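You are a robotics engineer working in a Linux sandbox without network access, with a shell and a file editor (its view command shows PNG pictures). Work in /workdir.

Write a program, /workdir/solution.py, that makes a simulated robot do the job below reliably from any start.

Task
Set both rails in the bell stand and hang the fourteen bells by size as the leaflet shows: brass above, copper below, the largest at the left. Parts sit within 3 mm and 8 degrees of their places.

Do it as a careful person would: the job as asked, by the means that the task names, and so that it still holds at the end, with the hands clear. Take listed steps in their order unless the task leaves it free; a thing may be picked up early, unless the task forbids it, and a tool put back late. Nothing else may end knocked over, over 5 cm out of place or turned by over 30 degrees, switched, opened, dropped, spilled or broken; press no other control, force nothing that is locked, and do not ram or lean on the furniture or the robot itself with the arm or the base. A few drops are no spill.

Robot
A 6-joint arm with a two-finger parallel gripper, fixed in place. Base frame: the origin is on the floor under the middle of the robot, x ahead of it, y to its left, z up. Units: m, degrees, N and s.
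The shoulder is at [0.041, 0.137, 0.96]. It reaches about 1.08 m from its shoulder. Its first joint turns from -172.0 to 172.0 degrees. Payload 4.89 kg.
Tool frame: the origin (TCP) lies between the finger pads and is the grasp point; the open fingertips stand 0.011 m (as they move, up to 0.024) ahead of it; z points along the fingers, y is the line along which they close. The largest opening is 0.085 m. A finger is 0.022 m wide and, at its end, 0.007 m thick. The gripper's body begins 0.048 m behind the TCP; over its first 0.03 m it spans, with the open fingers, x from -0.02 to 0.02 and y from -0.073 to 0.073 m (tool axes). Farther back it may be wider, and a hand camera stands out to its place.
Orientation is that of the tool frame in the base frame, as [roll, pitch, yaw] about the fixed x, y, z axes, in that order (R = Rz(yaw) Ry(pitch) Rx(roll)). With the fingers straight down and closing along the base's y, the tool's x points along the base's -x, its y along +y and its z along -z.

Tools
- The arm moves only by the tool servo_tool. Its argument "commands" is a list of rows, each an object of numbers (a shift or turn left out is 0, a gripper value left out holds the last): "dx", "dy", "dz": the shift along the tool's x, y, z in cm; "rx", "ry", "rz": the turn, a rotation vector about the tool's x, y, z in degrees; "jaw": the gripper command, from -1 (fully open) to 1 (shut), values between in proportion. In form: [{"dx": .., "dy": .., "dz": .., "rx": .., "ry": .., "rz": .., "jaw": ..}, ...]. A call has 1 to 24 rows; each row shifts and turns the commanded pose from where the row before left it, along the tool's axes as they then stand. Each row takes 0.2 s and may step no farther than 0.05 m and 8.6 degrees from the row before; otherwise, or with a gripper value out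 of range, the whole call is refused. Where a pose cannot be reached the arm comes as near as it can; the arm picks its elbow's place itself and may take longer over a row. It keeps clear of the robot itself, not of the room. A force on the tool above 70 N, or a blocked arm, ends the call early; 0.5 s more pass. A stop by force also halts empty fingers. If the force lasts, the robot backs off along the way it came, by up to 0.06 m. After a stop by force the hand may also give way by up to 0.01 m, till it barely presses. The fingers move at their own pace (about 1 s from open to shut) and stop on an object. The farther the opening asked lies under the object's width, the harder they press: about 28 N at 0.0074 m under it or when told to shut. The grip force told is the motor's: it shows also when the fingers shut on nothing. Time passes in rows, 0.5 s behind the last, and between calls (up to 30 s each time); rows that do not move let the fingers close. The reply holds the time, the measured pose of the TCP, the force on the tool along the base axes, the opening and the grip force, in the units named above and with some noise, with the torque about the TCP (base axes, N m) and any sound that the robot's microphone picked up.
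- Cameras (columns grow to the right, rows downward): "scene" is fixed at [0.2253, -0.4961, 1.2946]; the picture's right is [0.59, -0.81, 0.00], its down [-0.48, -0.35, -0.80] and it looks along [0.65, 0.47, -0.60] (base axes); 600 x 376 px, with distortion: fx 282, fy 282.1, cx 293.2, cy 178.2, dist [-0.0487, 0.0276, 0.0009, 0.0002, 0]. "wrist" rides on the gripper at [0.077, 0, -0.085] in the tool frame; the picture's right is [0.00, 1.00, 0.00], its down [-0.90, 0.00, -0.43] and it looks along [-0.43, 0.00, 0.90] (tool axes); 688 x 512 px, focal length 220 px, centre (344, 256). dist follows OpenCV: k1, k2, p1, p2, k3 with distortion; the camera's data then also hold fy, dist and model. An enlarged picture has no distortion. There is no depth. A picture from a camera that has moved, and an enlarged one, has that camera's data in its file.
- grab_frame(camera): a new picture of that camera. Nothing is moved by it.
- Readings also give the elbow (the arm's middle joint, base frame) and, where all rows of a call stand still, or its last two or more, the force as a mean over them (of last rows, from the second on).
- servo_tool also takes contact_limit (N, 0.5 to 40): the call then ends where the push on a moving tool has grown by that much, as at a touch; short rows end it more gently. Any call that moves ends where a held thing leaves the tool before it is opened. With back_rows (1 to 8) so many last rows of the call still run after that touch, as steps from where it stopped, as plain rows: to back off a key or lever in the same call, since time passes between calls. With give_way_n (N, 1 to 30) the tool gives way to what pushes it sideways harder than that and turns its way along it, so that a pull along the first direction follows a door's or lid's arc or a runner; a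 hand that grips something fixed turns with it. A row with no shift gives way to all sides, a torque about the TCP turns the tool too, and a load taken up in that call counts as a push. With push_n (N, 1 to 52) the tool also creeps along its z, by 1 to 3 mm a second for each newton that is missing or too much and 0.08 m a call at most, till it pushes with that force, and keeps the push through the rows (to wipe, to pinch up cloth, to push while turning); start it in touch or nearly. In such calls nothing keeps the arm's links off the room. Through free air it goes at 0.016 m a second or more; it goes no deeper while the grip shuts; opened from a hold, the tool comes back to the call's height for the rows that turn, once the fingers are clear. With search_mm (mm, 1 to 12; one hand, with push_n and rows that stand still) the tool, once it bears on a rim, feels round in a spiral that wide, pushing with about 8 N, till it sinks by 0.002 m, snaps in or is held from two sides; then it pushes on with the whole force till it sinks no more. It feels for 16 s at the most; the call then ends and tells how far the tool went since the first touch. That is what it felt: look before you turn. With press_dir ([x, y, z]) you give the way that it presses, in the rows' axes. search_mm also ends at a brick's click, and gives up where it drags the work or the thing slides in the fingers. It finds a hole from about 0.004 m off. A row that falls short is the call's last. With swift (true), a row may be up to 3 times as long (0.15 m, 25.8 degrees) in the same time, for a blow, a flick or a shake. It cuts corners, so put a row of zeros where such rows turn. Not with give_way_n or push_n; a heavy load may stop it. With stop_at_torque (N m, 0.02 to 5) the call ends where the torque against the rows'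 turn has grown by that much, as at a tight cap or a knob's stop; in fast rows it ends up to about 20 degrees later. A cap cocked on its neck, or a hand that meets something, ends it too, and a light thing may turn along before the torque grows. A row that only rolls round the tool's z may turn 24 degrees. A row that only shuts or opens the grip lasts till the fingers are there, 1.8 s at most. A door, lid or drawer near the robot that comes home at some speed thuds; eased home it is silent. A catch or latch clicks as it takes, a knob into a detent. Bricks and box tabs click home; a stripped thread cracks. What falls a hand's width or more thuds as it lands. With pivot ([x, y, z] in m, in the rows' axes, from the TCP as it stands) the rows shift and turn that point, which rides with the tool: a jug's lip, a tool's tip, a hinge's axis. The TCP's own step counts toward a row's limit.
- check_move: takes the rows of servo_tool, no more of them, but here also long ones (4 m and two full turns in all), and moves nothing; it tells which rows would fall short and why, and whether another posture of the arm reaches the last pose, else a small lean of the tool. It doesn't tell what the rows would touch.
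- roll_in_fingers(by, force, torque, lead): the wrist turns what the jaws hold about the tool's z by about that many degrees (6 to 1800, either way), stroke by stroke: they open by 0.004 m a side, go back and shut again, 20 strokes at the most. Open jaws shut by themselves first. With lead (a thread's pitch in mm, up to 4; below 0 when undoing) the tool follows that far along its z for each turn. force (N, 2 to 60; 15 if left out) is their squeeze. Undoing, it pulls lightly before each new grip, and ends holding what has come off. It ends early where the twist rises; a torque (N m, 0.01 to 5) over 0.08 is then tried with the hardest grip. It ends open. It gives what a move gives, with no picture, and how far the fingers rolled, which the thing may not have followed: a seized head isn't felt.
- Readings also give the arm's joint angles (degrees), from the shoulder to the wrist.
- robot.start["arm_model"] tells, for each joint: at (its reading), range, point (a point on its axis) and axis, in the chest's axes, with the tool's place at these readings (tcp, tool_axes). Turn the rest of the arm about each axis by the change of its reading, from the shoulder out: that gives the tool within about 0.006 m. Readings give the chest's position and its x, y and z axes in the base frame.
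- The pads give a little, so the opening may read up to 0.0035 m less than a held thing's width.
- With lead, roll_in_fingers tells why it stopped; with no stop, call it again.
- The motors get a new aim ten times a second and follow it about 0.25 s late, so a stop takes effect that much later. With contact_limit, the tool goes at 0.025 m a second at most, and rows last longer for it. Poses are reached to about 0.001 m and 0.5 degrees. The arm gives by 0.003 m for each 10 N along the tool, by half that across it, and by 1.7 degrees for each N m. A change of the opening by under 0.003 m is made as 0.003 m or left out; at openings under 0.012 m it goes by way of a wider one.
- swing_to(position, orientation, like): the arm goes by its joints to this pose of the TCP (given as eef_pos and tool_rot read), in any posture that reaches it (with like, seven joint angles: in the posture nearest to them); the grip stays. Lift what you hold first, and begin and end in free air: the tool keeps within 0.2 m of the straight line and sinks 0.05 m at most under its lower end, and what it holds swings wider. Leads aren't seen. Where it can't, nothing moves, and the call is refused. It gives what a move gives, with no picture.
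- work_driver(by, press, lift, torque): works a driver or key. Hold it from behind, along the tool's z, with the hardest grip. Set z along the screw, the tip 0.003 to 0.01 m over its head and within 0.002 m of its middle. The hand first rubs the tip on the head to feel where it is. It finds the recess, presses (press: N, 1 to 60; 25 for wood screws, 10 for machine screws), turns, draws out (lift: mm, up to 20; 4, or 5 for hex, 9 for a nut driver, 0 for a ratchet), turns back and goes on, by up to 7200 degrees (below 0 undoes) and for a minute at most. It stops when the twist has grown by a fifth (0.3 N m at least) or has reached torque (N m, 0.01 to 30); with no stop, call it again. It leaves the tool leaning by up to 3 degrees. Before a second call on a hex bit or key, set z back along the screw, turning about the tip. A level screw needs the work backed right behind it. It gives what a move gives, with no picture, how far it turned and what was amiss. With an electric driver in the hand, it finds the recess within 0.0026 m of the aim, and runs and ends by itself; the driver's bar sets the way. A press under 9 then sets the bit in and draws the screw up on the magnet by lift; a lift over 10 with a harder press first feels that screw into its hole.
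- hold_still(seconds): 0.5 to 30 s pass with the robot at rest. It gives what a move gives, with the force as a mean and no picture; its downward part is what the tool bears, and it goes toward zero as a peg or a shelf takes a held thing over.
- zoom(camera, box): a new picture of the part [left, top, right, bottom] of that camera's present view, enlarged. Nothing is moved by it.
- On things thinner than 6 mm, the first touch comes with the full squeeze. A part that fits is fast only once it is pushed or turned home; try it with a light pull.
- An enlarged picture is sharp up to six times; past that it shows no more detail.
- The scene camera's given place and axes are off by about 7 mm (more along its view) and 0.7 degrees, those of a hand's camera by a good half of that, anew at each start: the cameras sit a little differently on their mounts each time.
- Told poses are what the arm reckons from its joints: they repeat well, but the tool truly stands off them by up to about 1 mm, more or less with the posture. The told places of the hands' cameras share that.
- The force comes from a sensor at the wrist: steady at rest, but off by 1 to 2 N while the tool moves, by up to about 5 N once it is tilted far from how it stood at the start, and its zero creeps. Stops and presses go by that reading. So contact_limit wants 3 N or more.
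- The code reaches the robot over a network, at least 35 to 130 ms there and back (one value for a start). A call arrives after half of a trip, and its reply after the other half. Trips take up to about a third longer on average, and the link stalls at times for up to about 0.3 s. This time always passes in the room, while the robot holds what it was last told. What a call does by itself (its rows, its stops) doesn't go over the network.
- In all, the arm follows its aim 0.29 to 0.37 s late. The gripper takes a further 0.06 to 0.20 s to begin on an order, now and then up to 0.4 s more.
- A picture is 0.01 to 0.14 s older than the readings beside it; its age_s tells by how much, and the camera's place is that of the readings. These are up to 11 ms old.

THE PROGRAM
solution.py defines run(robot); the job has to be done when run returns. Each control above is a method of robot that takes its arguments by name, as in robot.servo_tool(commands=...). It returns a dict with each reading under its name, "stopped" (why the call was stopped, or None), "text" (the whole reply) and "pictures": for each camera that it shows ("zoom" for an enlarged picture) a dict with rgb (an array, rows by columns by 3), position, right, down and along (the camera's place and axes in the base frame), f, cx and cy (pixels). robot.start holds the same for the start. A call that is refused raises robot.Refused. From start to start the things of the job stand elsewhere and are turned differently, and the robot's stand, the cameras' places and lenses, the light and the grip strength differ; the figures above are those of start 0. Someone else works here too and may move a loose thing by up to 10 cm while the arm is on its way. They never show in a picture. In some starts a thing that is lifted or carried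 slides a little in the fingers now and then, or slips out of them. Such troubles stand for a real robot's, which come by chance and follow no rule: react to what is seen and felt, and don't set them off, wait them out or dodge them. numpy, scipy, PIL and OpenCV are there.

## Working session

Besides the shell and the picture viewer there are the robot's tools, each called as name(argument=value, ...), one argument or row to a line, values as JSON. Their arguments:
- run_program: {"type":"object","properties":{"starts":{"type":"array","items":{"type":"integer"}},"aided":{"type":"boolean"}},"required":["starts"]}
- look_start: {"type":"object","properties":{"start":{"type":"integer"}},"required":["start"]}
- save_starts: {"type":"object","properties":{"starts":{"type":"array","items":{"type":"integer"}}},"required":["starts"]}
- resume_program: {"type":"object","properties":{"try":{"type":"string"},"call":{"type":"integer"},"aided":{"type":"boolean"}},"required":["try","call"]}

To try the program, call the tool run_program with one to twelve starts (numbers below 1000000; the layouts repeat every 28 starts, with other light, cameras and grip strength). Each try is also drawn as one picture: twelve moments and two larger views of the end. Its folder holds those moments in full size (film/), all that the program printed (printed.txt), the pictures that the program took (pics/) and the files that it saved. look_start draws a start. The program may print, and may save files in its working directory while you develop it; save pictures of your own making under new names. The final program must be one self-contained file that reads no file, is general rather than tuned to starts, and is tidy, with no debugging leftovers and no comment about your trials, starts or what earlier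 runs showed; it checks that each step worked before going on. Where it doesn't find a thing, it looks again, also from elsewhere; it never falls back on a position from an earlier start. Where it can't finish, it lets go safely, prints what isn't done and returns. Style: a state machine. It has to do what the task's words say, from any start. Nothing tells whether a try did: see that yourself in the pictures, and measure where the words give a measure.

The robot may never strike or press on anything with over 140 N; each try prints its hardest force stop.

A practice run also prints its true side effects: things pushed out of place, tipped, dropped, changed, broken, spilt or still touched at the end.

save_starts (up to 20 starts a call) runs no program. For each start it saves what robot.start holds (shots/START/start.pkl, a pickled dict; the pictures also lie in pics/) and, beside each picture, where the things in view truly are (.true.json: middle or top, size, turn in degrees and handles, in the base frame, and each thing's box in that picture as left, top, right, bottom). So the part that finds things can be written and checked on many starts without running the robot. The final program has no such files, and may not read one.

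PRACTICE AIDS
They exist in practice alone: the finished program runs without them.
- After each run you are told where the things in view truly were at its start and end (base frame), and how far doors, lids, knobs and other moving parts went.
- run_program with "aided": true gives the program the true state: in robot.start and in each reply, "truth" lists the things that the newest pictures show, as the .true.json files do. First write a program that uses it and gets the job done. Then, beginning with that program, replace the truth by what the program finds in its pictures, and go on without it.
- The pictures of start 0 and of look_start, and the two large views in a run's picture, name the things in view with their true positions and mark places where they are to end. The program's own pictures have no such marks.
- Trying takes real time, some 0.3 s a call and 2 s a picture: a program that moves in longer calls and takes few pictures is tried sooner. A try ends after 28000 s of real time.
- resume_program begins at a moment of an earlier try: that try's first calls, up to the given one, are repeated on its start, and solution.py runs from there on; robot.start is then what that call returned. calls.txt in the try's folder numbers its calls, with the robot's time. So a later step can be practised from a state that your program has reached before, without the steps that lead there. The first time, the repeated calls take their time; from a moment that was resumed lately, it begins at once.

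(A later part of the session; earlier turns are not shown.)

run_program(
  starts=[100,101,102,103,104,105,106,107,108,109,110,111],
)

```text
start 100: the program ran to its end; ended at 779 s after 423 calls; force stops 0; side effects: none; picture: runs/023_start100/film.png
truly, at the start (base frame, m): bell stand middle [0.785, 0.04, 0.845], turned -90.0 degrees; hook rail middle [0.549, 0.031, 0.769], turned -90.0 degrees; hook rail middle [0.609, 0.031, 0.769], turned -90.0 degrees; brass cone bell middle [0.69, 0.456, 0.779], turned -71.0 degrees; brass cone bell middle [0.59, 0.338, 0.778], turned -86.0 degrees; brass cone bell middle [0.782, 0.43, 0.776], turned 149.0 degrees; brass cone bell middle [0.651, 0.328, 0.774], turned 99.0 degrees; brass cone bell middle [0.726, 0.392, 0.772], turned -86.0 degrees; brass cone bell middle [0.785, 0.34, 0.77], turned -86.0 degrees; brass cone bell middle [0.607, 0.463, 0.768], turned -108.0 degrees; copper cow bell middle [0.814, -0.371, 0.779], turned -89.0 degrees; copper cow bell middle [0.638, -0.293, 0.777], turned -111.0 degrees; copper cow bell middle [0.702, -0.257, 0.775], turned -89.0 degrees; copper cow bell middle [0.727, -0.32, 0.773], turned -178.0 degrees; copper cow bell middle [0.812, -0.261, 0.771], turned -89.0 degrees; copper cow bell middle [0.616, -0.348, 0.769], turned 11.0 degrees
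truly, at the end (base frame, m): bell stand middle [0.786, 0.041, 0.845], turned -90.0 degrees; hook rail middle [0.753, 0.041, 0.836], turned -90.0 degrees; hook rail middle [0.818, 0.041, 0.936], turned -90.0 degrees; brass cone bell middle [0.812, 0.209, 0.902], turned -90.0 degrees; brass cone bell middle [0.81, 0.154, 0.904], turned -92.0 degrees; brass cone bell middle [0.81, 0.097, 0.906], turned 89.0 degrees; brass cone bell middle [0.812, 0.041, 0.908], turned 88.0 degrees; brass cone bell middle [0.811, -0.015, 0.91], turned 90.0 degrees; brass cone bell middle [0.811, -0.071, 0.912], turned -90.0 degrees; brass cone bell middle [0.811, -0.127, 0.914], turned 90.0 degrees; copper cow bell middle [0.748, 0.209, 0.803], turned -90.0 degrees; copper cow bell middle [0.746, 0.153, 0.805], turned -90.0 degrees; copper cow bell middle [0.746, 0.097, 0.807], turned -90.0 degrees; copper cow bell middle [0.746, 0.041, 0.809], turned 89.0 degrees; copper cow bell middle [0.745, -0.015, 0.811], turned -91.0 degrees; copper cow bell middle [0.745, -0.071, 0.813], turned -92.0 degrees
Both rails are set and all fourteen bells hang.

start 101: the program ran to its end; ended at 624 s after 352 calls; force stops 0; side effects: none; picture: runs/023_start101/film.png
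truly, at the start (base frame, m): bell stand middle [0.842, 0.0, 0.845], turned -88.0 degrees; hook rail middle [0.605, 0.002, 0.769], turned -88.0 degrees; hook rail middle [0.665, 0.004, 0.769], turned -88.0 degrees; brass cone bell middle [0.694, 0.426, 0.779], turned 14.0 degrees; brass cone bell middle [0.638, 0.308, 0.778], turned -86.0 degrees; brass cone bell middle [0.843, 0.398, 0.776], turned 97.0 degrees; brass cone bell middle [0.724, 0.298, 0.774], turned -86.0 degrees; brass cone bell middle [0.775, 0.362, 0.772], turned -86.0 degrees; brass cone bell middle [0.81, 0.315, 0.77], turned -65.0 degrees; brass cone bell middle [0.631, 0.411, 0.768], turned -2.0 degrees; copper cow bell middle [0.835, -0.417, 0.779], turned -90.0 degrees; copper cow bell middle [0.64, -0.317, 0.777], turned -90.0 degrees; copper cow bell middle [0.754, -0.29, 0.775], turned -151.0 degrees; copper cow bell middle [0.78, -0.362, 0.773], turned -90.0 degrees; copper cow bell middle [0.835, -0.307, 0.771], turned -90.0 degrees; copper cow bell middle [0.64, -0.407, 0.769], turned -90.0 degrees
truly, at the end (base frame, m): bell stand middle [0.842, 0.0, 0.845], turned -88.0 degrees; hook rail middle [0.81, -0.001, 0.836], turned -88.0 degrees; hook rail middle [0.874, 0.002, 0.936], turned -88.0 degrees; brass cone bell middle [0.862, 0.169, 0.902], turned 92.0 degrees; brass cone bell middle [0.864, 0.113, 0.904], turned -88.0 degrees; brass cone bell middle [0.866, 0.057, 0.906], turned 92.0 degrees; brass cone bell middle [0.868, 0.001, 0.908], turned -88.0 degrees; brass cone bell middle [0.868, -0.054, 0.91], turned -87.0 degrees; brass cone bell middle [0.871, -0.11, 0.912], turned -88.0 degrees; brass cone bell middle [0.873, -0.166, 0.914], turned -89.0 degrees; copper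 cow bell middle [0.797, 0.167, 0.803], turned -88.0 degrees; copper cow bell middle [0.799, 0.111, 0.805], turned 90.0 degrees; copper cow bell middle [0.8, 0.055, 0.807], turned -88.0 degrees; copper cow bell middle [0.801, -0.001, 0.809], turned -88.0 degrees; copper cow bell middle [0.803, -0.057, 0.811], turned -91.0 degrees; copper cow bell middle [0.805, -0.113, 0.812], turned -90.0 degrees
Both rails are set and all fourteen bells hang.

start 102: the program ran to its end; ended at 756 s after 406 calls; force stops 0; side effects: none; picture: runs/023_start102/film.png
truly, at the start (base frame, m): bell stand middle [0.885, -0.057, 0.845], turned -86.0 degrees; hook rail middle [0.652, -0.069, 0.769], turned -89.0 degrees; hook rail middle [0.712, -0.068, 0.769], turned -89.0 degrees; brass cone bell middle [0.715, 0.332, 0.779], turned 74.0 degrees; brass cone bell middle [0.691, 0.251, 0.778], turned -93.0 degrees; brass cone bell middle [0.863, 0.34, 0.776], turned 178.0 degrees; brass cone bell middle [0.747, 0.242, 0.774], turned 7.0 degrees; brass cone bell middle [0.833, 0.289, 0.772], turned -93.0 degrees; brass cone bell middle [0.861, 0.23, 0.77], turned -149.0 degrees; brass cone bell middle [0.606, 0.356, 0.751], turned 0.0 degrees; copper cow bell middle [0.885, -0.466, 0.779], turned -86.0 degrees; copper cow bell middle [0.718, -0.387, 0.777], turned -16.0 degrees; copper cow bell middle [0.768, -0.358, 0.775], turned -86.0 degrees; copper cow bell middle [0.826, -0.414, 0.773], turned -86.0 degrees; copper cow bell middle [0.874, -0.372, 0.771], turned -140.0 degrees; copper cow bell middle [0.687, -0.454, 0.769], turned 25.0 degrees
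truly, at the end (base frame, m): bell stand middle [0.885, -0.057, 0.845], turned -86.0 degrees; hook rail middle [0.852, -0.06, 0.836], turned -86.0 degrees; hook rail middle [0.917, -0.055, 0.936], turned -86.0 degrees; brass cone bell middle [0.897, 0.112, 0.902], turned -86.0 degrees; brass cone bell middle [0.901, 0.056, 0.904], turned -86.0 degrees; brass cone bell middle [0.906, 0.0, 0.906], turned -86.0 degrees; brass cone bell middle [0.91, -0.056, 0.908], turned 94.0 degrees; brass cone bell middle [0.914, -0.111, 0.91], turned -86.0 degrees; brass cone bell middle [0.918, -0.167, 0.912], turned -86.0 degrees; brass cone bell middle [0.922, -0.223, 0.913], turned -86.0 degrees; copper cow bell middle [0.832, 0.107, 0.803], turned -85.0 degrees; copper cow bell middle [0.836, 0.052, 0.805], turned -83.0 degrees; copper cow bell middle [0.84, -0.005, 0.807], turned -87.0 degrees; copper cow bell middle [0.844, -0.06, 0.809], turned -85.0 degrees; copper cow bell middle [0.849, -0.116, 0.811], turned -86.0 degrees; copper cow bell middle [0.854, -0.172, 0.813], turned 95.0 degrees
Both rails are set and all fourteen bells hang.

start 103: the program ran to its end; ended at 719 s after 383 calls; force stops 0; side effects: none; picture: runs/023_start103/film.png
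truly, at the start (base frame, m): bell stand middle [0.79, 0.044, 0.845], turned -88.0 degrees; hook rail middle [0.562, 0.035, 0.769], turned -90.0 degrees; hook rail middle [0.622, 0.036, 0.769], turned -90.0 degrees; brass cone bell middle [0.675, 0.452, 0.779], turned -90.0 degrees; brass cone bell middle [0.59, 0.347, 0.778], turned -90.0 degrees; brass cone bell middle [0.857, 0.455, 0.77], turned -152.0 degrees; brass cone bell middle [0.67, 0.362, 0.774], turned 39.0 degrees; brass cone bell middle [0.73, 0.392, 0.772], turned -90.0 degrees; brass cone bell middle [0.77, 0.321, 0.77], turned -125.0 degrees; brass cone bell middle [0.561, 0.45, 0.768], turned 135.0 degrees; copper cow bell middle [0.781, -0.39, 0.779], turned -30.0 degrees; copper cow bell middle [0.611, -0.253, 0.777], turned -167.0 degrees; copper cow bell middle [0.702, -0.26, 0.775], turned -95.0 degrees; copper cow bell middle [0.752, -0.324, 0.773], turned -95.0 degrees; copper cow bell middle [0.812, -0.274, 0.771], turned -95.0 degrees; copper cow bell middle [0.641, -0.358, 0.769], turned -123.0 degrees
truly, at the end (base frame, m): bell stand middle [0.79, 0.044, 0.845], turned -88.0 degrees; hook rail middle [0.757, 0.043, 0.836], turned -88.0 degrees; hook rail middle [0.822, 0.045, 0.936], turned -88.0 degrees; brass cone bell middle [0.809, 0.212, 0.902], turned 92.0 degrees; brass cone bell middle [0.812, 0.156, 0.904], turned 92.0 degrees; brass cone bell middle [0.813, 0.1, 0.906], turned -89.0 degrees; brass cone bell middle [0.814, 0.044, 0.908], turned -88.0 degrees; brass cone bell middle [0.817, -0.011, 0.91], turned 93.0 degrees; brass cone bell middle [0.819, -0.068, 0.912], turned -88.0 degrees; brass cone bell middle [0.821, -0.123, 0.914], turned 92.0 degrees; copper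 cow bell middle [0.745, 0.21, 0.803], turned -89.0 degrees; copper cow bell middle [0.746, 0.155, 0.805], turned 93.0 degrees; copper cow bell middle [0.748, 0.099, 0.807], turned 94.0 degrees; copper cow bell middle [0.749, 0.043, 0.809], turned -87.0 degrees; copper cow bell middle [0.752, -0.013, 0.811], turned -88.0 degrees; copper cow bell middle [0.752, -0.069, 0.812], turned -88.0 degrees
Both rails are set and all fourteen bells hang.

start 104: the program ran to its end; ended at 791 s after 448 calls; force stops 0; side effects: none; picture: runs/023_start104/film.png
truly, at the start (base frame, m): bell stand middle [0.896, -0.018, 0.845], turned -90.0 degrees; hook rail middle [0.657, -0.021, 0.769], turned -87.0 degrees; hook rail middle [0.717, -0.017, 0.769], turned -87.0 degrees; brass cone bell middle [0.756, 0.388, 0.779], turned 40.0 degrees; brass cone bell middle [0.69, 0.297, 0.778], turned -90.0 degrees; brass cone bell middle [0.885, 0.397, 0.776], turned -90.0 degrees; brass cone bell middle [0.799, 0.283, 0.774], turned 133.0 degrees; brass cone bell middle [0.83, 0.342, 0.772], turned -90.0 degrees; brass cone bell middle [0.885, 0.287, 0.77], turned -90.0 degrees; brass cone bell middle [0.69, 0.387, 0.768], turned -90.0 degrees; copper cow bell middle [0.901, -0.377, 0.779], turned 0.0 degrees; copper cow bell middle [0.705, -0.327, 0.777], turned 2.0 degrees; copper cow bell middle [0.78, -0.331, 0.775], turned 35.0 degrees; copper cow bell middle [0.83, -0.362, 0.773], turned -90.0 degrees; copper cow bell middle [0.873, -0.293, 0.771], turned -108.0 degrees; copper cow bell middle [0.706, -0.419, 0.769], turned -139.0 degrees
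truly, at the end (base frame, m): bell stand middle [0.896, -0.018, 0.845], turned -90.0 degrees; hook rail middle [0.863, -0.017, 0.836], turned -90.0 degrees; hook rail middle [0.928, -0.017, 0.936], turned -90.0 degrees; brass cone bell middle [0.92, 0.151, 0.902], turned 90.0 degrees; brass cone bell middle [0.92, 0.095, 0.904], turned -90.0 degrees; brass cone bell middle [0.921, 0.039, 0.906], turned -89.0 degrees; brass cone bell middle [0.921, -0.017, 0.908], turned -91.0 degrees; brass cone bell middle [0.921, -0.073, 0.91], turned 90.0 degrees; brass cone bell middle [0.921, -0.129, 0.912], turned -89.0 degrees; brass cone bell middle [0.921, -0.185, 0.914], turned 90.0 degrees; copper cow bell middle [0.856, 0.15, 0.803], turned 90.0 degrees; copper cow bell middle [0.856, 0.095, 0.805], turned -91.0 degrees; copper cow bell middle [0.855, 0.039, 0.807], turned -89.0 degrees; copper cow bell middle [0.856, -0.017, 0.809], turned -90.0 degrees; copper cow bell middle [0.856, -0.073, 0.811], turned -90.0 degrees; copper cow bell middle [0.856, -0.129, 0.812], turned -90.0 degrees
Both rails are set and all fourteen bells hang.

start 105: the program ran to its end; ended at 748 s after 387 calls; force stops 0; side effects: none; picture: runs/023_start105/film.png
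truly, at the start (base frame, m): bell stand middle [0.785, -0.06, 0.845], turned -90.0 degrees; hook rail middle [0.525, -0.08, 0.759], turned -95.0 degrees; hook rail middle [0.627, -0.052, 0.769], turned -95.0 degrees; brass cone bell middle [0.669, 0.364, 0.779], turned 87.0 degrees; brass cone bell middle [0.599, 0.245, 0.778], turned 40.0 degrees; brass cone bell middle [0.781, 0.366, 0.776], turned -168.0 degrees; brass cone bell middle [0.671, 0.27, 0.774], turned -32.0 degrees; brass cone bell middle [0.73, 0.293, 0.772], turned -91.0 degrees; brass cone bell middle [0.75, 0.231, 0.77], turned 173.0 degrees; brass cone bell middle [0.581, 0.321, 0.768], turned -118.0 degrees; copper cow bell middle [0.78, -0.471, 0.779], turned -92.0 degrees; copper cow bell middle [0.588, -0.365, 0.777], turned -92.0 degrees; copper cow bell middle [0.649, -0.376, 0.775], turned 126.0 degrees; copper cow bell middle [0.721, -0.436, 0.773], turned 8.0 degrees; copper cow bell middle [0.806, -0.382, 0.771], turned -90.0 degrees; copper cow bell middle [0.585, -0.455, 0.769], turned -92.0 degrees
truly, at the end (base frame, m): bell stand middle [0.786, -0.057, 0.845], turned -90.0 degrees; hook rail middle [0.819, -0.058, 0.936], turned -90.0 degrees; hook rail middle [0.754, -0.057, 0.836], turned -90.0 degrees; brass cone bell middle [0.81, 0.11, 0.902], turned -90.0 degrees; brass cone bell middle [0.81, 0.054, 0.904], turned -90.0 degrees; brass cone bell middle [0.812, -0.002, 0.906], turned -90.0 degrees; brass cone bell middle [0.812, -0.058, 0.908], turned 90.0 degrees; brass cone bell middle [0.812, -0.114, 0.91], turned -90.0 degrees; brass cone bell middle [0.812, -0.17, 0.912], turned -90.0 degrees; brass cone bell middle [0.813, -0.226, 0.914], turned 90.0 degrees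; copper cow bell middle [0.746, 0.11, 0.803], turned -89.0 degrees; copper cow bell middle [0.746, 0.055, 0.805], turned 91.0 degrees; copper cow bell middle [0.746, -0.001, 0.807], turned 92.0 degrees; copper cow bell middle [0.746, -0.057, 0.809], turned -89.0 degrees; copper cow bell middle [0.747, -0.113, 0.811], turned -89.0 degrees; copper cow bell middle [0.746, -0.169, 0.813], turned 89.0 degrees
Both rails are set and all fourteen bells hang.

start 106: the program ran to its end; ended at 630 s after 358 calls; force stops 0; side effects: none; picture: runs/023_start106/film.png
truly, at the start (base frame, m): bell stand middle [0.892, 0.03, 0.845], turned -89.0 degrees; hook rail middle [0.64, 0.026, 0.769], turned -91.0 degrees; hook rail middle [0.7, 0.025, 0.769], turned -91.0 degrees; brass cone bell middle [0.761, 0.452, 0.779], turned -170.0 degrees; brass cone bell middle [0.69, 0.347, 0.778], turned -90.0 degrees; brass cone bell middle [0.847, 0.466, 0.776], turned -134.0 degrees; brass cone bell middle [0.775, 0.332, 0.774], turned -90.0 degrees; brass cone bell middle [0.83, 0.392, 0.772], turned -90.0 degrees; brass cone bell middle [0.885, 0.337, 0.77], turned -90.0 degrees; brass cone bell middle [0.69, 0.437, 0.768], turned -90.0 degrees; copper cow bell middle [0.885, -0.367, 0.779], turned -90.0 degrees; copper cow bell middle [0.696, -0.245, 0.777], turned -4.0 degrees; copper cow bell middle [0.775, -0.252, 0.775], turned -90.0 degrees; copper cow bell middle [0.83, -0.312, 0.773], turned -90.0 degrees; copper cow bell middle [0.885, -0.257, 0.771], turned -90.0 degrees; copper cow bell middle [0.694, -0.342, 0.769], turned 7.0 degrees
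truly, at the end (base frame, m): bell stand middle [0.891, 0.03, 0.845], turned -89.0 degrees; hook rail middle [0.858, 0.03, 0.836], turned -89.0 degrees; hook rail middle [0.923, 0.03, 0.936], turned -89.0 degrees; brass cone bell middle [0.914, 0.198, 0.902], turned -89.0 degrees; brass cone bell middle [0.914, 0.142, 0.904], turned -89.0 degrees; brass cone bell middle [0.915, 0.086, 0.906], turned -89.0 degrees; brass cone bell middle [0.917, 0.03, 0.908], turned -91.0 degrees; brass cone bell middle [0.917, -0.026, 0.91], turned -89.0 degrees; brass cone bell middle [0.918, -0.082, 0.912], turned -89.0 degrees; brass cone bell middle [0.919, -0.138, 0.914], turned -89.0 degrees; copper cow bell middle [0.848, 0.197, 0.803], turned -90.0 degrees; copper cow bell middle [0.849, 0.142, 0.805], turned 90.0 degrees; copper cow bell middle [0.85, 0.086, 0.807], turned -90.0 degrees; copper cow bell middle [0.85, 0.03, 0.809], turned -90.0 degrees; copper cow bell middle [0.851, -0.026, 0.811], turned -90.0 degrees; copper cow bell middle [0.852, -0.082, 0.812], turned 91.0 degrees
Both rails are set and all fourteen bells hang.

start 107: the program ran to its end; ended at 769 s after 411 calls; force stops 0; side effects: none; picture: runs/023_start107/film.png
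truly, at the start (base frame, m): bell stand middle [0.885, 0.083, 0.845], turned -89.0 degrees; hook rail middle [0.657, 0.094, 0.769], turned -89.0 degrees; hook rail middle [0.74, 0.04, 0.767], turned -85.0 degrees; brass cone bell middle [0.739, 0.507, 0.779], turned 98.0 degrees; brass cone bell middle [0.69, 0.397, 0.778], turned -90.0 degrees; brass cone bell middle [0.973, 0.499, 0.77], turned -116.0 degrees; brass cone bell middle [0.746, 0.391, 0.774], turned 6.0 degrees; brass cone bell middle [0.83, 0.442, 0.772], turned -90.0 degrees; brass cone bell middle [0.885, 0.387, 0.77], turned -90.0 degrees; brass cone bell middle [0.669, 0.521, 0.768], turned -129.0 degrees; copper cow bell middle [0.885, -0.317, 0.779], turned -90.0 degrees; copper cow bell middle [0.69, -0.217, 0.777], turned -90.0 degrees; copper cow bell middle [0.8, -0.209, 0.775], turned -22.0 degrees; copper cow bell middle [0.83, -0.262, 0.773], turned -90.0 degrees; copper cow bell middle [0.885, -0.207, 0.771], turned -90.0 degrees; copper cow bell middle [0.709, -0.282, 0.769], turned 154.0 degrees
truly, at the end (base frame, m): bell stand middle [0.885, 0.083, 0.845], turned -89.0 degrees; hook rail middle [0.852, 0.082, 0.836], turned -89.0 degrees; hook rail middle [0.917, 0.084, 0.936], turned -89.0 degrees; brass cone bell middle [0.907, 0.252, 0.902], turned 91.0 degrees; brass cone bell middle [0.908, 0.196, 0.904], turned 89.0 degrees; brass cone bell middle [0.909, 0.14, 0.906], turned -90.0 degrees; brass cone bell middle [0.911, 0.084, 0.908], turned 90.0 degrees; brass cone bell middle [0.911, 0.028, 0.91], turned -90.0 degrees; brass cone bell middle [0.91, -0.028, 0.912], turned -89.0 degrees; brass cone bell middle [0.912, -0.084, 0.913], turned 90.0 degrees; copper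 cow bell middle [0.842, 0.25, 0.803], turned -90.0 degrees; copper cow bell middle [0.843, 0.194, 0.805], turned -89.0 degrees; copper cow bell middle [0.843, 0.138, 0.807], turned -89.0 degrees; copper cow bell middle [0.844, 0.082, 0.809], turned -89.0 degrees; copper cow bell middle [0.846, 0.026, 0.811], turned -90.0 degrees; copper cow bell middle [0.846, -0.03, 0.813], turned 91.0 degrees
Both rails are set and all fourteen bells hang.

start 108: the program ran to its end; ended at 730 s after 414 calls; force stops 0; side effects: none; picture: runs/023_start108/film.png
truly, at the start (base frame, m): bell stand middle [0.941, -0.009, 0.845], turned -87.0 degrees; hook rail middle [0.702, 0.0, 0.769], turned -89.0 degrees; hook rail middle [0.762, 0.001, 0.769], turned -89.0 degrees; brass cone bell middle [0.841, 0.418, 0.779], turned 134.0 degrees; brass cone bell middle [0.736, 0.324, 0.778], turned 25.0 degrees; brass cone bell middle [1.017, 0.351, 0.77], turned 86.0 degrees; brass cone bell middle [0.832, 0.282, 0.774], turned 124.0 degrees; brass cone bell middle [0.905, 0.349, 0.772], turned -115.0 degrees; brass cone bell middle [0.925, 0.293, 0.77], turned -91.0 degrees; brass cone bell middle [0.71, 0.401, 0.768], turned 122.0 degrees; copper cow bell middle [0.923, -0.421, 0.779], turned -90.0 degrees; copper cow bell middle [0.727, -0.322, 0.777], turned -90.0 degrees; copper cow bell middle [0.812, -0.307, 0.775], turned -90.0 degrees; copper cow bell middle [0.855, -0.342, 0.773], turned 76.0 degrees; copper cow bell middle [0.933, -0.323, 0.771], turned -24.0 degrees; copper cow bell middle [0.706, -0.419, 0.769], turned -164.0 degrees
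truly, at the end (base frame, m): bell stand middle [0.941, -0.009, 0.845], turned -87.0 degrees; hook rail middle [0.908, -0.01, 0.836], turned -87.0 degrees; hook rail middle [0.973, -0.007, 0.936], turned -87.0 degrees; brass cone bell middle [0.956, 0.16, 0.902], turned 95.0 degrees; brass cone bell middle [0.959, 0.105, 0.904], turned -87.0 degrees; brass cone bell middle [0.962, 0.049, 0.906], turned 93.0 degrees; brass cone bell middle [0.966, -0.007, 0.908], turned 93.0 degrees; brass cone bell middle [0.968, -0.063, 0.91], turned -86.0 degrees; brass cone bell middle [0.972, -0.119, 0.912], turned -87.0 degrees; brass cone bell middle [0.975, -0.175, 0.913], turned -87.0 degrees; copper cow bell middle [0.891, 0.157, 0.803], turned -87.0 degrees; copper cow bell middle [0.896, 0.101, 0.805], turned 92.0 degrees; copper cow bell middle [0.897, 0.045, 0.807], turned -87.0 degrees; copper cow bell middle [0.9, -0.011, 0.809], turned 92.0 degrees; copper cow bell middle [0.903, -0.066, 0.811], turned -87.0 degrees; copper cow bell middle [0.906, -0.123, 0.813], turned 91.0 degrees
Both rails are set and all fourteen bells hang.

start 109: the program ran to its end; ended at 686 s after 390 calls; force stops 0; side effects: none; picture: runs/023_start109/film.png
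truly, at the start (base frame, m): bell stand middle [0.935, 0.04, 0.845], turned -90.0 degrees; hook rail middle [0.717, 0.054, 0.769], turned -92.0 degrees; hook rail middle [0.777, 0.051, 0.769], turned -92.0 degrees; brass cone bell middle [0.825, 0.452, 0.779], turned -90.0 degrees; brass cone bell middle [0.74, 0.347, 0.778], turned -90.0 degrees; brass cone bell middle [1.004, 0.453, 0.77], turned 31.0 degrees; brass cone bell middle [0.801, 0.338, 0.774], turned -73.0 degrees; brass cone bell middle [0.879, 0.383, 0.772], turned 28.0 degrees; brass cone bell middle [0.935, 0.337, 0.77], turned -90.0 degrees; brass cone bell middle [0.762, 0.422, 0.768], turned 41.0 degrees; copper cow bell middle [0.941, -0.358, 0.779], turned -85.0 degrees; copper cow bell middle [0.724, -0.275, 0.777], turned 112.0 degrees; copper cow bell middle [0.794, -0.268, 0.775], turned -45.0 degrees; copper cow bell middle [0.867, -0.282, 0.773], turned 61.0 degrees; copper cow bell middle [0.913, -0.228, 0.771], turned -24.0 degrees; copper cow bell middle [0.746, -0.366, 0.769], turned -85.0 degrees
truly, at the end (base frame, m): bell stand middle [0.935, 0.04, 0.845], turned -90.0 degrees; hook rail middle [0.902, 0.041, 0.836], turned -90.0 degrees; hook rail middle [0.967, 0.041, 0.936], turned -90.0 degrees; brass cone bell middle [0.959, 0.209, 0.902], turned -91.0 degrees; brass cone bell middle [0.959, 0.153, 0.904], turned 90.0 degrees; brass cone bell middle [0.959, 0.097, 0.906], turned -92.0 degrees; brass cone bell middle [0.96, 0.041, 0.908], turned -91.0 degrees; brass cone bell middle [0.959, -0.015, 0.91], turned 86.0 degrees; brass cone bell middle [0.96, -0.071, 0.912], turned -90.0 degrees; brass cone bell middle [0.959, -0.127, 0.913], turned -91.0 degrees; copper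 cow bell middle [0.895, 0.209, 0.803], turned -90.0 degrees; copper cow bell middle [0.895, 0.153, 0.805], turned 90.0 degrees; copper cow bell middle [0.895, 0.097, 0.807], turned -87.0 degrees; copper cow bell middle [0.895, 0.041, 0.809], turned 90.0 degrees; copper cow bell middle [0.895, -0.016, 0.811], turned -91.0 degrees; copper cow bell middle [0.894, -0.071, 0.812], turned 89.0 degrees
Both rails are set and all fourteen bells hang.

start 110: the program ran to its end; ended at 641 s after 353 calls; force stops 0; side effects: none; picture: runs/023_start110/film.png
truly, at the start (base frame, m): bell stand middle [0.785, -0.06, 0.845], turned -92.0 degrees; hook rail middle [0.556, -0.068, 0.769], turned -90.0 degrees; hook rail middle [0.616, -0.069, 0.769], turned -90.0 degrees; brass cone bell middle [0.681, 0.364, 0.779], turned -92.0 degrees; brass cone bell middle [0.609, 0.277, 0.778], turned 164.0 degrees; brass cone bell middle [0.867, 0.343, 0.77], turned -125.0 degrees; brass cone bell middle [0.677, 0.244, 0.774], turned -92.0 degrees; brass cone bell middle [0.707, 0.305, 0.772], turned 90.0 degrees; brass cone bell middle [0.787, 0.245, 0.77], turned -92.0 degrees; brass cone bell middle [0.595, 0.352, 0.768], turned -92.0 degrees; copper cow bell middle [0.76, -0.479, 0.779], turned -144.0 degrees; copper cow bell middle [0.595, -0.378, 0.777], turned 169.0 degrees; copper cow bell middle [0.653, -0.373, 0.775], turned 116.0 degrees; copper cow bell middle [0.73, -0.412, 0.773], turned -90.0 degrees; copper cow bell middle [0.759, -0.35, 0.771], turned -39.0 degrees; copper cow bell middle [0.59, -0.457, 0.769], turned -90.0 degrees
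truly, at the end (base frame, m): bell stand middle [0.785, -0.06, 0.845], turned -92.0 degrees; hook rail middle [0.753, -0.058, 0.836], turned -92.0 degrees; hook rail middle [0.818, -0.06, 0.936], turned -92.0 degrees; brass cone bell middle [0.815, 0.108, 0.902], turned 89.0 degrees; brass cone bell middle [0.813, 0.052, 0.904], turned -91.0 degrees; brass cone bell middle [0.812, -0.004, 0.906], turned -92.0 degrees; brass cone bell middle [0.81, -0.06, 0.908], turned -93.0 degrees; brass cone bell middle [0.808, -0.115, 0.91], turned 88.0 degrees; brass cone bell middle [0.806, -0.172, 0.912], turned -92.0 degrees; brass cone bell middle [0.805, -0.227, 0.914], turned 88.0 degrees; copper cow bell middle [0.75, 0.109, 0.804], turned -91.0 degrees; copper cow bell middle [0.749, 0.055, 0.805], turned 87.0 degrees; copper cow bell middle [0.746, -0.002, 0.807], turned 89.0 degrees; copper cow bell middle [0.745, -0.057, 0.809], turned -92.0 degrees; copper cow bell middle [0.743, -0.113, 0.811], turned -91.0 degrees; copper cow bell middle [0.741, -0.17, 0.812], turned 87.0 degrees
Both rails are set and all fourteen bells hang.

start 111: the program ran to its end; ended at 802 s after 428 calls; force stops 0; side effects: none; picture: runs/023_start111/film.png
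truly, at the start (base frame, m): bell stand middle [0.785, -0.016, 0.845], turned -96.0 degrees; hook rail middle [0.547, -0.016, 0.769], turned -90.0 degrees; hook rail middle [0.607, -0.016, 0.769], turned -90.0 degrees; brass cone bell middle [0.675, 0.402, 0.779], turned -90.0 degrees; brass cone bell middle [0.59, 0.297, 0.778], turned -90.0 degrees; brass cone bell middle [0.773, 0.415, 0.776], turned -51.0 degrees; brass cone bell middle [0.675, 0.282, 0.774], turned -90.0 degrees; brass cone bell middle [0.73, 0.342, 0.772], turned -90.0 degrees; brass cone bell middle [0.785, 0.287, 0.77], turned -90.0 degrees; brass cone bell middle [0.617, 0.372, 0.768], turned 121.0 degrees; copper cow bell middle [0.797, -0.421, 0.779], turned -92.0 degrees; copper cow bell middle [0.595, -0.307, 0.777], turned -173.0 degrees; copper cow bell middle [0.662, -0.34, 0.775], turned -173.0 degrees; copper cow bell middle [0.743, -0.364, 0.773], turned -92.0 degrees; copper cow bell middle [0.8, -0.311, 0.771], turned -92.0 degrees; copper cow bell middle [0.599, -0.395, 0.769], turned -41.0 degrees
truly, at the end (base frame, m): bell stand middle [0.785, -0.016, 0.845], turned -96.0 degrees; hook rail middle [0.752, -0.011, 0.836], turned -96.0 degrees; hook rail middle [0.817, -0.019, 0.936], turned -96.0 degrees; brass cone bell middle [0.829, 0.149, 0.902], turned 85.0 degrees; brass cone bell middle [0.823, 0.093, 0.904], turned -97.0 degrees; brass cone bell middle [0.817, 0.038, 0.906], turned -97.0 degrees; brass cone bell middle [0.811, -0.018, 0.908], turned -95.0 degrees; brass cone bell middle [0.804, -0.074, 0.91], turned 84.0 degrees; brass cone bell middle [0.798, -0.129, 0.912], turned -96.0 degrees; brass cone bell middle [0.792, -0.185, 0.914], turned 84.0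 degrees; copper cow bell middle [0.764, 0.156, 0.803], turned -97.0 degrees; copper cow bell middle [0.757, 0.101, 0.805], turned 84.0 degrees; copper cow bell middle [0.751, 0.045, 0.807], turned 85.0 degrees; copper cow bell middle [0.745, -0.01, 0.809], turned 83.0 degrees; copper cow bell middle [0.739, -0.066, 0.811], turned -97.0 degrees; copper cow bell middle [0.732, -0.122, 0.812], turned -96.0 degrees
Both rails are set and all fourteen bells hang.
```

```bash
cd /workdir && python dev/story.py 023 | sed 's/| [bc][0-9]@[0-9]* HUNG //g; s/| rail@[0-9]* SEATED //g; s/| None@0 SURVEY//' | cut -c1-420; awk '/^PICK a rail/{f=1} /PICK brass/{f=0} f' runs/023_start105/log.txt | grep -v "polish find\|refresh" | cut -c1-170 | head -50
```

```text
023_start100  SEATED | c4@264 ?264 (-57,-358,48u) HUNG REVIEW BAD BAD BAD BAD ok BAD ok BAD ok BAD ok BAD ok ok ok ok BAD ok ok ok REVIEW ok ok ok ok ok ok ok ok ok ok ok ok ok ok
023_start101  SEATED REVIEW ok ok ok ok ok ok ok ok ok ok ok ok ok ok
023_start102  SEATED | b3@113 P ?116 (-2,341,55u) HUNG | b7@195 ?195 (-290,413,11) aside HUNG | c7@353 P c H BAD HUNG REVIEW ok ok ok ok ok ok ok ok ok ok ok ok ok ok
023_start103  SEATED | c1@209 P HUNG | c3@254 P c nr down HUNG REVIEW ok ok ok ok ok ok ok ok ok ok ok ok ok ok
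023_start104  SEATED | b5@151 P c LEFT ?160 (-126,320,11) aside HUNG | c1@248 P LEFT ?256 (-1,-370,63) HUNG | c3@305 P c H BAD HUNG | c5@359 P c H BAD HUNG REVIEW ok ok ok ok ok ok ok ok ok ok ok ok ok ok
023_start105  | rail@38 P c S BAD ?57 BAD (53,1,210u) SEATED SEATED REVIEW ok ok ok ok ok ok ok ok ok ok ok ok ok ok
023_start106  SEATED | b1@76 P ?79 (-125,371,62u) HUNG REVIEW ok ok ok ok ok ok ok ok ok ok ok ok ok ok
023_start107  SEATED | b3@114 aside HUNG | c2@245 P nr c H ok | c4@281 P c LEFT ?290 (-156,-2,11) aside HUNG REVIEW ok ok ok ok ok ok ok ok ok ok ok ok ok ok
023_start108  SEATED | b7@188 P c LEFT ?197 (-249,170,9) aside LEFT ?219 (-198,55,9) aside HUNG REVIEW ok ok ok ok ok ok ok ok ok ok ok ok ok ok
023_start109  SEATED | b3@114 aside HUNG | b5@171 P c H BAD HUNG REVIEW ok ok ok ok ok ok ok ok ok ok ok ok ok ok
023_start110  SEATED REVIEW ok ok ok ok ok ok ok ok ok ok ok ok ok ok
023_start111  SEATED | c4@262 P c LEFT ?271 (-186,-89,11) P LEFT ?292 (-174,-88,11) aside P LEFT ?333 (-180,-2,48u) HUNG REVIEW ok ok ok ok ok ok ok ok ok ok ok ok ok ok
PICK a rail call 38 t 69.2 real 198 cpu 35
    confirm 41 a rail sup 0.68 [-0.5 0.2 0.0 | 0.1 -0.4 -0.0] 
    grasp cost 0.0 final True w 15.8/15.8 (0.0000 -0.0280 -0.0070 | 0 0 90) CARRY
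CARRY a rail call 44 t 95.0 real 213 cpu 35
    track_stand 46 the stand sup 0.63 [0.0 0.7 -0.1 | 0.0 -0.0 0.0] 
SEAT a rail call 46 t 98.3 real 217 cpu 35
    in_hand 47 a rail sup 0.69 [0.3 -0.2 -0.1 | 0.2 1.0 0.4] 
   [call 49 t 103.6 stopped in row 14: the force on the tool changed  [0.8362, -0.0863, 0.9646] [0.2, -0.4, 1.2] 0.0158 ]
RELEASE a rail call 49 t 103.6 real 222 cpu 35
CHECK a rail call 51 t 107.1 real 225 cpu 35
    polish measure_rail 57 a rail sup 0.39 (0.8346 -0.0586 0.9474 | 3 3 1) 
    measure_rail 57 the stand sup 0.63 [-0.0 -0.4 0.4 | 0.1 -0.0 -0.0] 
    checked a rail False
SEARCH a rail call 57 t 114.3 real 231 cpu 36
    polish measure_rail 63 a rail sup 0.41 (0.8345 -0.0588 0.9488 | 3 -1 1) 
    measure_rail 63 the stand sup 0.63 [-0.0 -0.5 0.2 | 0.1 -0.0 -0.0] 
    checked a rail False
    on_table the rail tray 0.68 (0.5967 -0.0490 0.7403 | 0 -0 -5)
    searched a rail (0.8365 -0.0597 0.9503 | 4 -4 -1)
PICK a rail call 69 t 128.5 real 271 cpu 64
    confirm 72 a rail sup 0.70 [-0.2 -0.3 0.3 | 0.3 0.1 0.1] 
    grasp cost 0.0 final True w 16.6/15.8 (0.0000 0.0280 -0.0070 | 0 0 90) CARRY
CARRY a rail call 75 t 169.4 real 294 cpu 64
    track_stand 77 the stand sup 0.72 [2.4 0.7 -0.0 | 0.0 -0.0 0.5] 
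SEAT a rail call 77 t 170.8 real 297 cpu 64
    in_hand 78 a rail sup 0.41 [0.2 0.1 -2.1 | 1.0 -0.9 0.2] 
    in_hand 78 a rail sup 0.71 [-0.7 -0.1 1.8 | 0.5 -1.1 0.4] 
    in_hand 78 a rail sup 0.71 [-0.7 -0.1 1.8 | 0.5 0.4 0.5] 
    in_hand 78 a rail sup 0.67 [-0.8 0.3 1.3 | 0.3 -1.1 0.5] 
    in_hand 78 a rail sup 0.68 [-0.8 0.3 1.3 | 0.4 0.5 0.6] 
    in_hand 78 a rail sup 0.69 [-0.3 -0.3 2.7 | 0.6 -0.3 0.3] 
   [call 80 t 176.4 stopped in row 12: the force on the tool changed  [0.838, -0.0266, 0.9674] [0.4, 0.1, 0.3] 0.0158 ]
RELEASE a rail call 80 t 176.4 real 303 cpu 64
CHECK a rail call 82 t 179.9 real 305 cpu 64
    polish measure_rail 88 a rail sup 0.73 (0.8362 -0.0584 0.9368 | 0 -2 0) 
    measure_rail 88 the stand sup 0.65 [-0.7 1.0 0.1 | -0.0 -0.0 -0.3] 
    checked a rail (True, '[0.1 -0.6 0.3 | 0.0 -2.2 0.0]')
PICK a rail call 88 t 188.9 real 313 cpu 65
    confirm 91 a rail sup 0.72 [0.8 -0.5 -0.0 | -0.1 -0.5 -0.1] 
    grasp cost 3.0 final True w 58.7/58.6 (-0.0226 0.0280 -0.0142 | 0 -20 0) CARRY
CARRY a rail call 94 t 201.9 real 323 cpu 65
    track_stand 96 the stand sup 0.68 [-1.1 1.3 -0.1 | 0.0 0.0 -0.4] 
SEAT a rail call 96 t 204.1 real 326 cpu 65
    in_hand 97 a rail sup 0.65 [-0.3 -0.1 0.5 | -0.0 -1.6 0.1] 
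   [call 99 t 208.7 stopped in row 11: the force on the tool changed  [0.7439, -0.0292, 0.8571] [0.1, 0.9, -0.6] 0.0587 ]
RELEASE a rail call 99 t 208.7 real 330 cpu 65
CHECK a rail call 101 t 212.3 real 333 cpu 65
    polish measure_rail 107 a rail sup 0.70 (0.7702 -0.0573 0.8369 | 0 -1 0) 
    measure_rail 107 the stand sup 0.67 [-0.1 -0.3 -0.0 | -0.0 -0.1 0.1] 
    checked a rail (True, '[-0.3 0.6 0.6 | 0.1 -1.2 0.1]')
```

View /workdir/runs/023_start105/film.png

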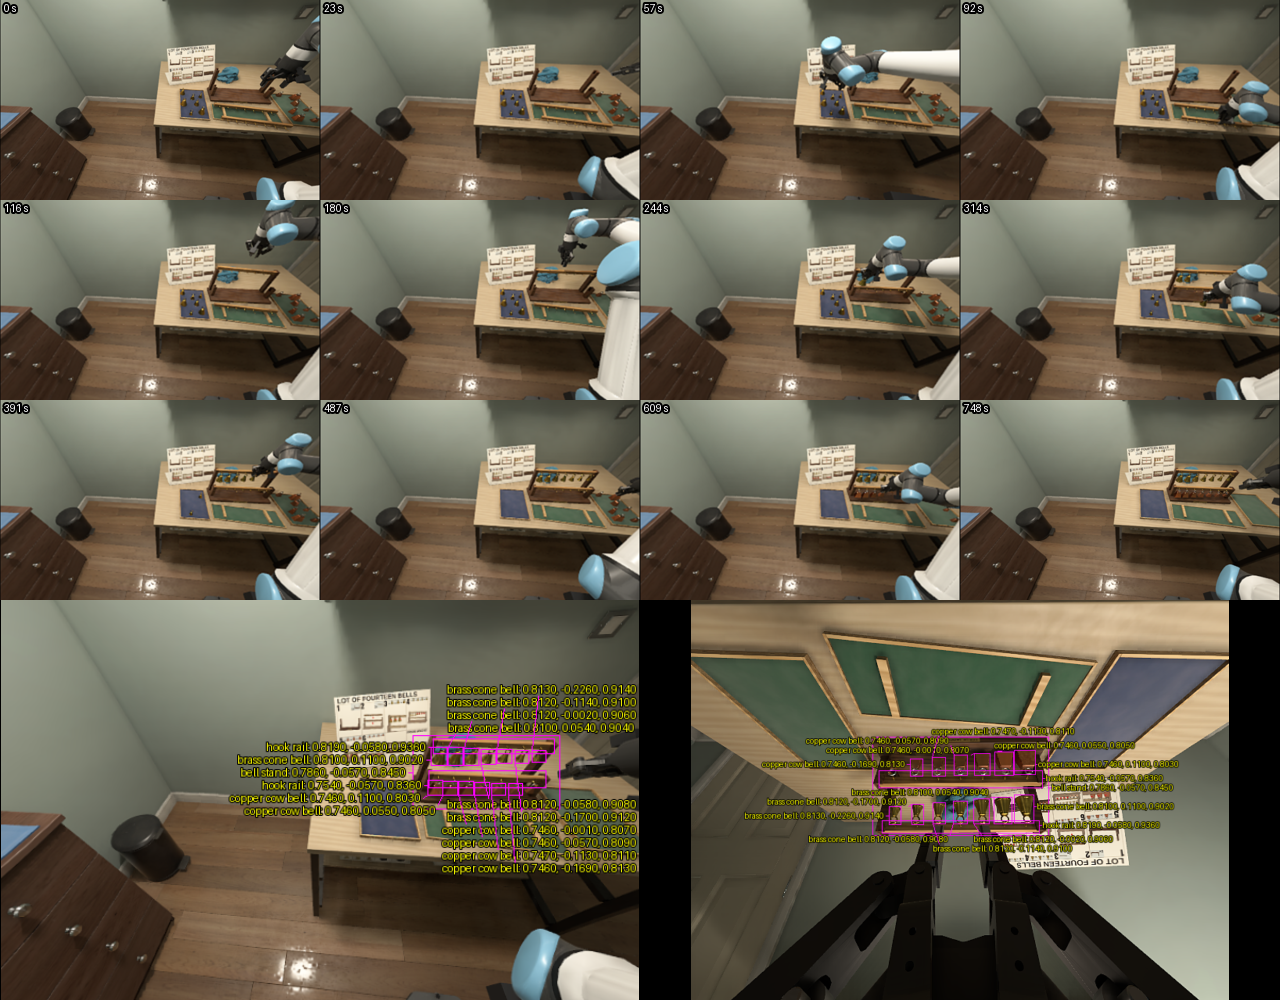

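```bash
cd /workdir && awk '/^REVIEW/{f=1} f' runs/023_start100/log.txt | grep -v "refresh\|polish" | cut -c1-130 | head -60; grep "calib\|track_stand" runs/023_start100/log.txt | cut -c1-100
```

```text
REVIEW copper bell 7 call 348 t 664.5 real 738 cpu 67
    checked brass bell 1 (False, '[-0.9 -0.3 2.2 | -0.5 0.1 0.8]')
    checked brass bell 2 (False, '[-1.1 -0.5 3.1 | 0.4 -0.3 -1.7]')
    checked brass bell 2 (False, '[-0.8 -0.0 2.7 | 0.1 -0.4 -0.5]')
    checked brass bell 3 (False, '[-2.3 -0.4 2.5 | -0.1 -0.3 -1.0]')
    checked brass bell 3 (True, '[-1.1 -0.1 1.2 | 0.1 -0.2 -0.4]')
    checked brass bell 4 (False, '[-0.8 -0.4 2.7 | 0.2 -0.3 -1.2]')
    checked brass bell 4 (True, '[0.8 -0.1 1.6 | 0.4 -0.2 -1.7]')
    checked brass bell 5 (False, '[0.3 -2.3 1.8 | 0.5 -0.5 -0.2]')
    checked brass bell 5 (True, '[0.9 0.0 1.2 | 0.3 -0.4 -0.2]')
    checked brass bell 6 (False, '[0.3 -2.4 1.4 | 0.1 -1.9 0.2]')
    checked brass bell 6 (True, '[0.7 0.0 0.9 | 0.2 -1.6 -0.1]')
    checked brass bell 7 (False, '[0.5 -2.6 1.6 | 0.4 -0.3 -0.8]')
    checked brass bell 7 (True, '[1.2 -0.0 1.1 | 0.5 -0.3 -0.7]')
    checked copper bell 5 (True, '[-0.1 0.4 0.5 | 0.3 1.0 -0.5]')
    checked copper bell 6 (True, '[-0.4 -0.2 0.6 | -0.2 2.1 -1.9]')
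    checked copper bell 7 (True, '[0.3 -0.1 0.5 | -0.6 -1.3 -2.2]')
    checked copper bell 1 (False, '[1.9 0.1 0.6 | -1.0 -0.3 -0.9]')
    checked copper bell 2 (True, '[-0.1 0.3 0.5 | -0.7 -0.2 0.3]')
    checked copper bell 3 (True, '[0.4 0.3 0.4 | -0.7 -0.5 0.2]')
    checked copper bell 4 (True, '[0.4 -0.2 0.2 | -0.1 -0.2 -0.5]')
PICK brass bell 2 call 388 t 721.0 real 781 cpu 72
    confirm 391 brass bell 2 sup 0.78 [-0.0 0.2 -0.0 | 0.0 -0.0 0.4] 
    grasp cost 0.0 final True w 20.8/21.2 (0.0037 0.0000 -0.0088 | 0 -22 0) CARRY
CARRY brass bell 2 call 394 t 734.9 real 791 cpu 72
    track_stand 396 the stand sup 0.57 [-0.2 -0.6 0.7 | 0.0 -0.0 -0.0] 
HANG brass bell 2 call 396 t 736.0 real 793 cpu 72
    in_hand 397 brass bell 2 sup 0.76 [0.0 -0.3 0.1 | -0.6 -0.1 -0.5] 
    in_hand 399 brass bell 2 sup 0.76 [0.1 0.0 -0.1 | -0.1 -0.1 0.1] 
   [call 400 t 742.6 stopped in row 6: the force on the tool changed   [0.8056, 0.154, 0.9385] [0.9, 0.7, 1.6] 0.0208 ]
RELEASE brass bell 2 call 400 t 742.6 real 799 cpu 73
CHECK brass bell 2 call 402 t 746.1 real 801 cpu 73
    checked brass bell 2 (True, '[-1.0 0.1 1.1 | 0.6 -0.2 -1.0]')
REVIEW brass bell 2 call 406 t 750.8 real 805 cpu 73
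    checked brass bell 1 (True, '[0.9 0.0 1.2 | -0.5 0.1 1.6]')
    checked brass bell 2 (True, '[-0.9 -0.0 1.5 | 0.9 -0.3 -1.9]')
    checked brass bell 3 (True, '[-0.4 -0.1 1.3 | 0.0 -0.4 -1.4]')
    checked brass bell 4 (True, '[1.2 -0.1 1.5 | 0.3 -0.4 -2.1]')
    checked brass bell 5 (True, '[1.2 0.1 1.1 | 0.5 -0.5 -0.1]')
    checked brass bell 6 (True, '[1.1 -0.0 0.8 | 0.1 -1.9 0.5]')
    checked brass bell 7 (True, '[1.1 -0.3 1.2 | 0.5 -0.5 -1.1]')
    checked copper bell 5 (True, '[0.3 0.5 0.2 | 0.1 1.0 -0.8]')
    checked copper bell 6 (True, '[-0.1 -0.1 0.4 | -0.5 2.1 -1.7]')
    checked copper bell 7 (True, '[0.5 -0.1 0.3 | 0.1 -0.9 -1.0]')
    checked copper bell 1 (True, '[1.8 0.1 0.8 | -1.1 -0.4 -1.2]')
    checked copper bell 2 (True, '[0.0 0.3 0.3 | -0.7 -0.1 0.3]')
    checked copper bell 3 (True, '[0.6 0.3 0.2 | -0.5 -0.4 0.3]')
    checked copper bell 4 (True, '[0.5 -0.1 0.1 | -0.1 -0.2 -0.8]')
END [] calls 423 real 826 cpu 76
    calib [0.1 3.0 -1.7 | -0.3 0.4 0.2] [ 0.09  0.02 -0.04 -0.15]
    track_stand 46 the stand sup 0.75 [1.0 -0.0 -0.0 | 0.0 -0.0 0.3] 
    track_stand 65 the stand sup 0.56 [-0.5 2.2 -0.1 | 0.0 -0.0 -0.6] 
    track_stand 85 the stand sup 0.58 [-0.1 -1.2 0.5 | 0.0 -0.0 0.0] 
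    track_stand 103 the stand sup 0.59 [0.1 0.1 -0.0 | 0.0 0.0 -0.0] 
    track_stand 122 the stand sup 0.55 [-0.2 0.3 0.2 | 0.0 -0.0 0.0] 
    track_stand 140 the stand sup 0.53 [0.1 -0.1 -0.4 | 0.0 -0.0 0.0] 
    track_stand 160 the stand sup 0.53 [0.4 -0.3 -0.1 | 0.0 -0.0 0.1] 
    track_stand 179 the stand sup 0.61 [0.0 -0.3 -0.5 | 0.0 -0.0 0.1] 
    track_stand 199 the stand sup 0.60 [0.1 0.7 -0.4 | 0.0 0.0 0.1] 
    track_stand 218 the stand sup 0.66 [0.9 0.1 0.3 | -0.0 0.0 -0.3] 
    track_stand 236 the stand sup 0.65 [-0.9 0.1 0.4 | -0.0 0.0 0.0] 
    track_stand 254 the stand sup 0.57 [0.2 0.2 0.1 | 0.0 0.0 0.0] 
    track_stand 284 the stand sup 0.54 [-0.1 0.5 -0.0 | 0.0 0.0 -0.1] 
    track_stand 302 the stand sup 0.54 [-0.5 0.4 -0.3 | 0.0 0.0 -0.1] 
    track_stand 320 the stand sup 0.59 [0.2 -0.3 -0.3 | 0.0 0.0 0.1] 
    track_stand 338 the stand sup 0.62 [0.4 -0.4 -0.4 | -0.0 0.0 0.1] 
    track_stand 396 the stand sup 0.57 [-0.2 -0.6 0.7 | 0.0 -0.0 -0.0] 
```

```bash
cd /workdir && for r in 102 104 109; do grep -B9 "checked.*bell.*False" runs/023_start$r/log.txt | grep -v "^RELEASE\|^CHECK\|^CARRY" | cut -c1-150; done
```

```text
    grasp cost 0.0 final True w 20.8/21.2 (-0.0037 0.0000 -0.0088 | 0 -22 180) CARRY
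    track_stand 361 the stand sup 0.74 [0.1 0.0 -0.2 | 0.0 0.0 -0.0] 
HANG copper bell 7 call 361 t 682.6 real 722 cpu 57
    in_hand 362 copper bell 7 sup 0.69 [0.2 -0.3 -0.2 | 0.9 -0.8 -0.3] 
    in_hand 364 copper bell 7 sup 0.65 [0.1 -0.2 0.1 | 1.6 -0.4 -4.2] 
    polish measure_bell 371 copper bell 7 sup 0.67 (0.8561 -0.2276 0.8248 | -0 2 -4) 
    checked copper bell 7 (False, '[-1.1 -0.4 0.8 | -0.3 2.0 -8.6]')
    grasp cost 0.7 final True w 20.8/21.2 (0.0026 0.0000 -0.0060 | 0 -22 0) CARRY
    track_stand 313 the stand sup 0.61 [0.1 0.3 0.0 | 0.0 0.0 0.1] 
HANG copper bell 3 call 313 t 578.0 real 683 cpu 79
    in_hand 314 copper bell 3 sup 0.66 [0.0 -0.5 -0.4 | 1.1 1.5 -1.5] 
    in_hand 316 copper bell 3 sup 0.69 [0.0 -0.1 -0.3 | 0.1 -0.2 -0.4] 
    polish measure_bell 323 copper bell 3 sup 0.66 (0.8539 0.0381 0.8256 | -1 2 -5) 
    checked copper bell 3 (False, '[-0.8 -0.1 0.6 | -0.9 2.1 -4.9]')
--
    track_stand 367 the stand sup 0.61 [-0.6 -0.2 -0.4 | 0.0 0.0 -0.0] 
HANG copper bell 5 call 367 t 664.7 real 757 cpu 81
    in_hand 368 copper bell 5 sup 0.70 [0.5 -0.4 0.7 | -0.1 3.3 -0.9] 
    in_hand 370 copper bell 5 sup 0.72 [-0.2 -0.1 0.1 | 0.1 2.4 -0.5] 
   [call 371 t 670.9 stopped in row 6: the force on the tool changed   [0.8432, -0.0742, 0.8359] [1.8, 0.9, 3.2] 0.0208 ]
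    polish measure_bell 377 copper bell 5 sup 0.63 (0.8541 -0.0737 0.8257 | 1 1 6) 
    checked copper bell 5 (False, '[-0.8 0.3 0.8 | 0.6 1.4 6.6]')
    grasp cost 0.0 final True w 20.9/21.2 (-0.0037 0.0000 -0.0088 | 0 -22 180) CARRY
    track_stand 179 the stand sup 0.63 [-0.1 -0.5 0.0 | 0.0 -0.0 0.1] 
HANG brass bell 5 call 179 t 328.8 real 426 cpu 44
    in_hand 180 brass bell 5 sup 0.78 [-0.2 0.3 -0.2 | -0.1 -1.2 -1.5] 
    in_hand 182 brass bell 5 sup 0.76 [-0.3 0.0 0.1 | -0.3 -0.4 -1.2] 
    polish measure_bell 189 brass bell 5 sup 0.75 (0.9598 -0.0144 0.9262 | -1 1 -5) 
    checked brass bell 5 (False, '[-0.2 -0.1 0.7 | -1.1 1.3 -5.3]')
```

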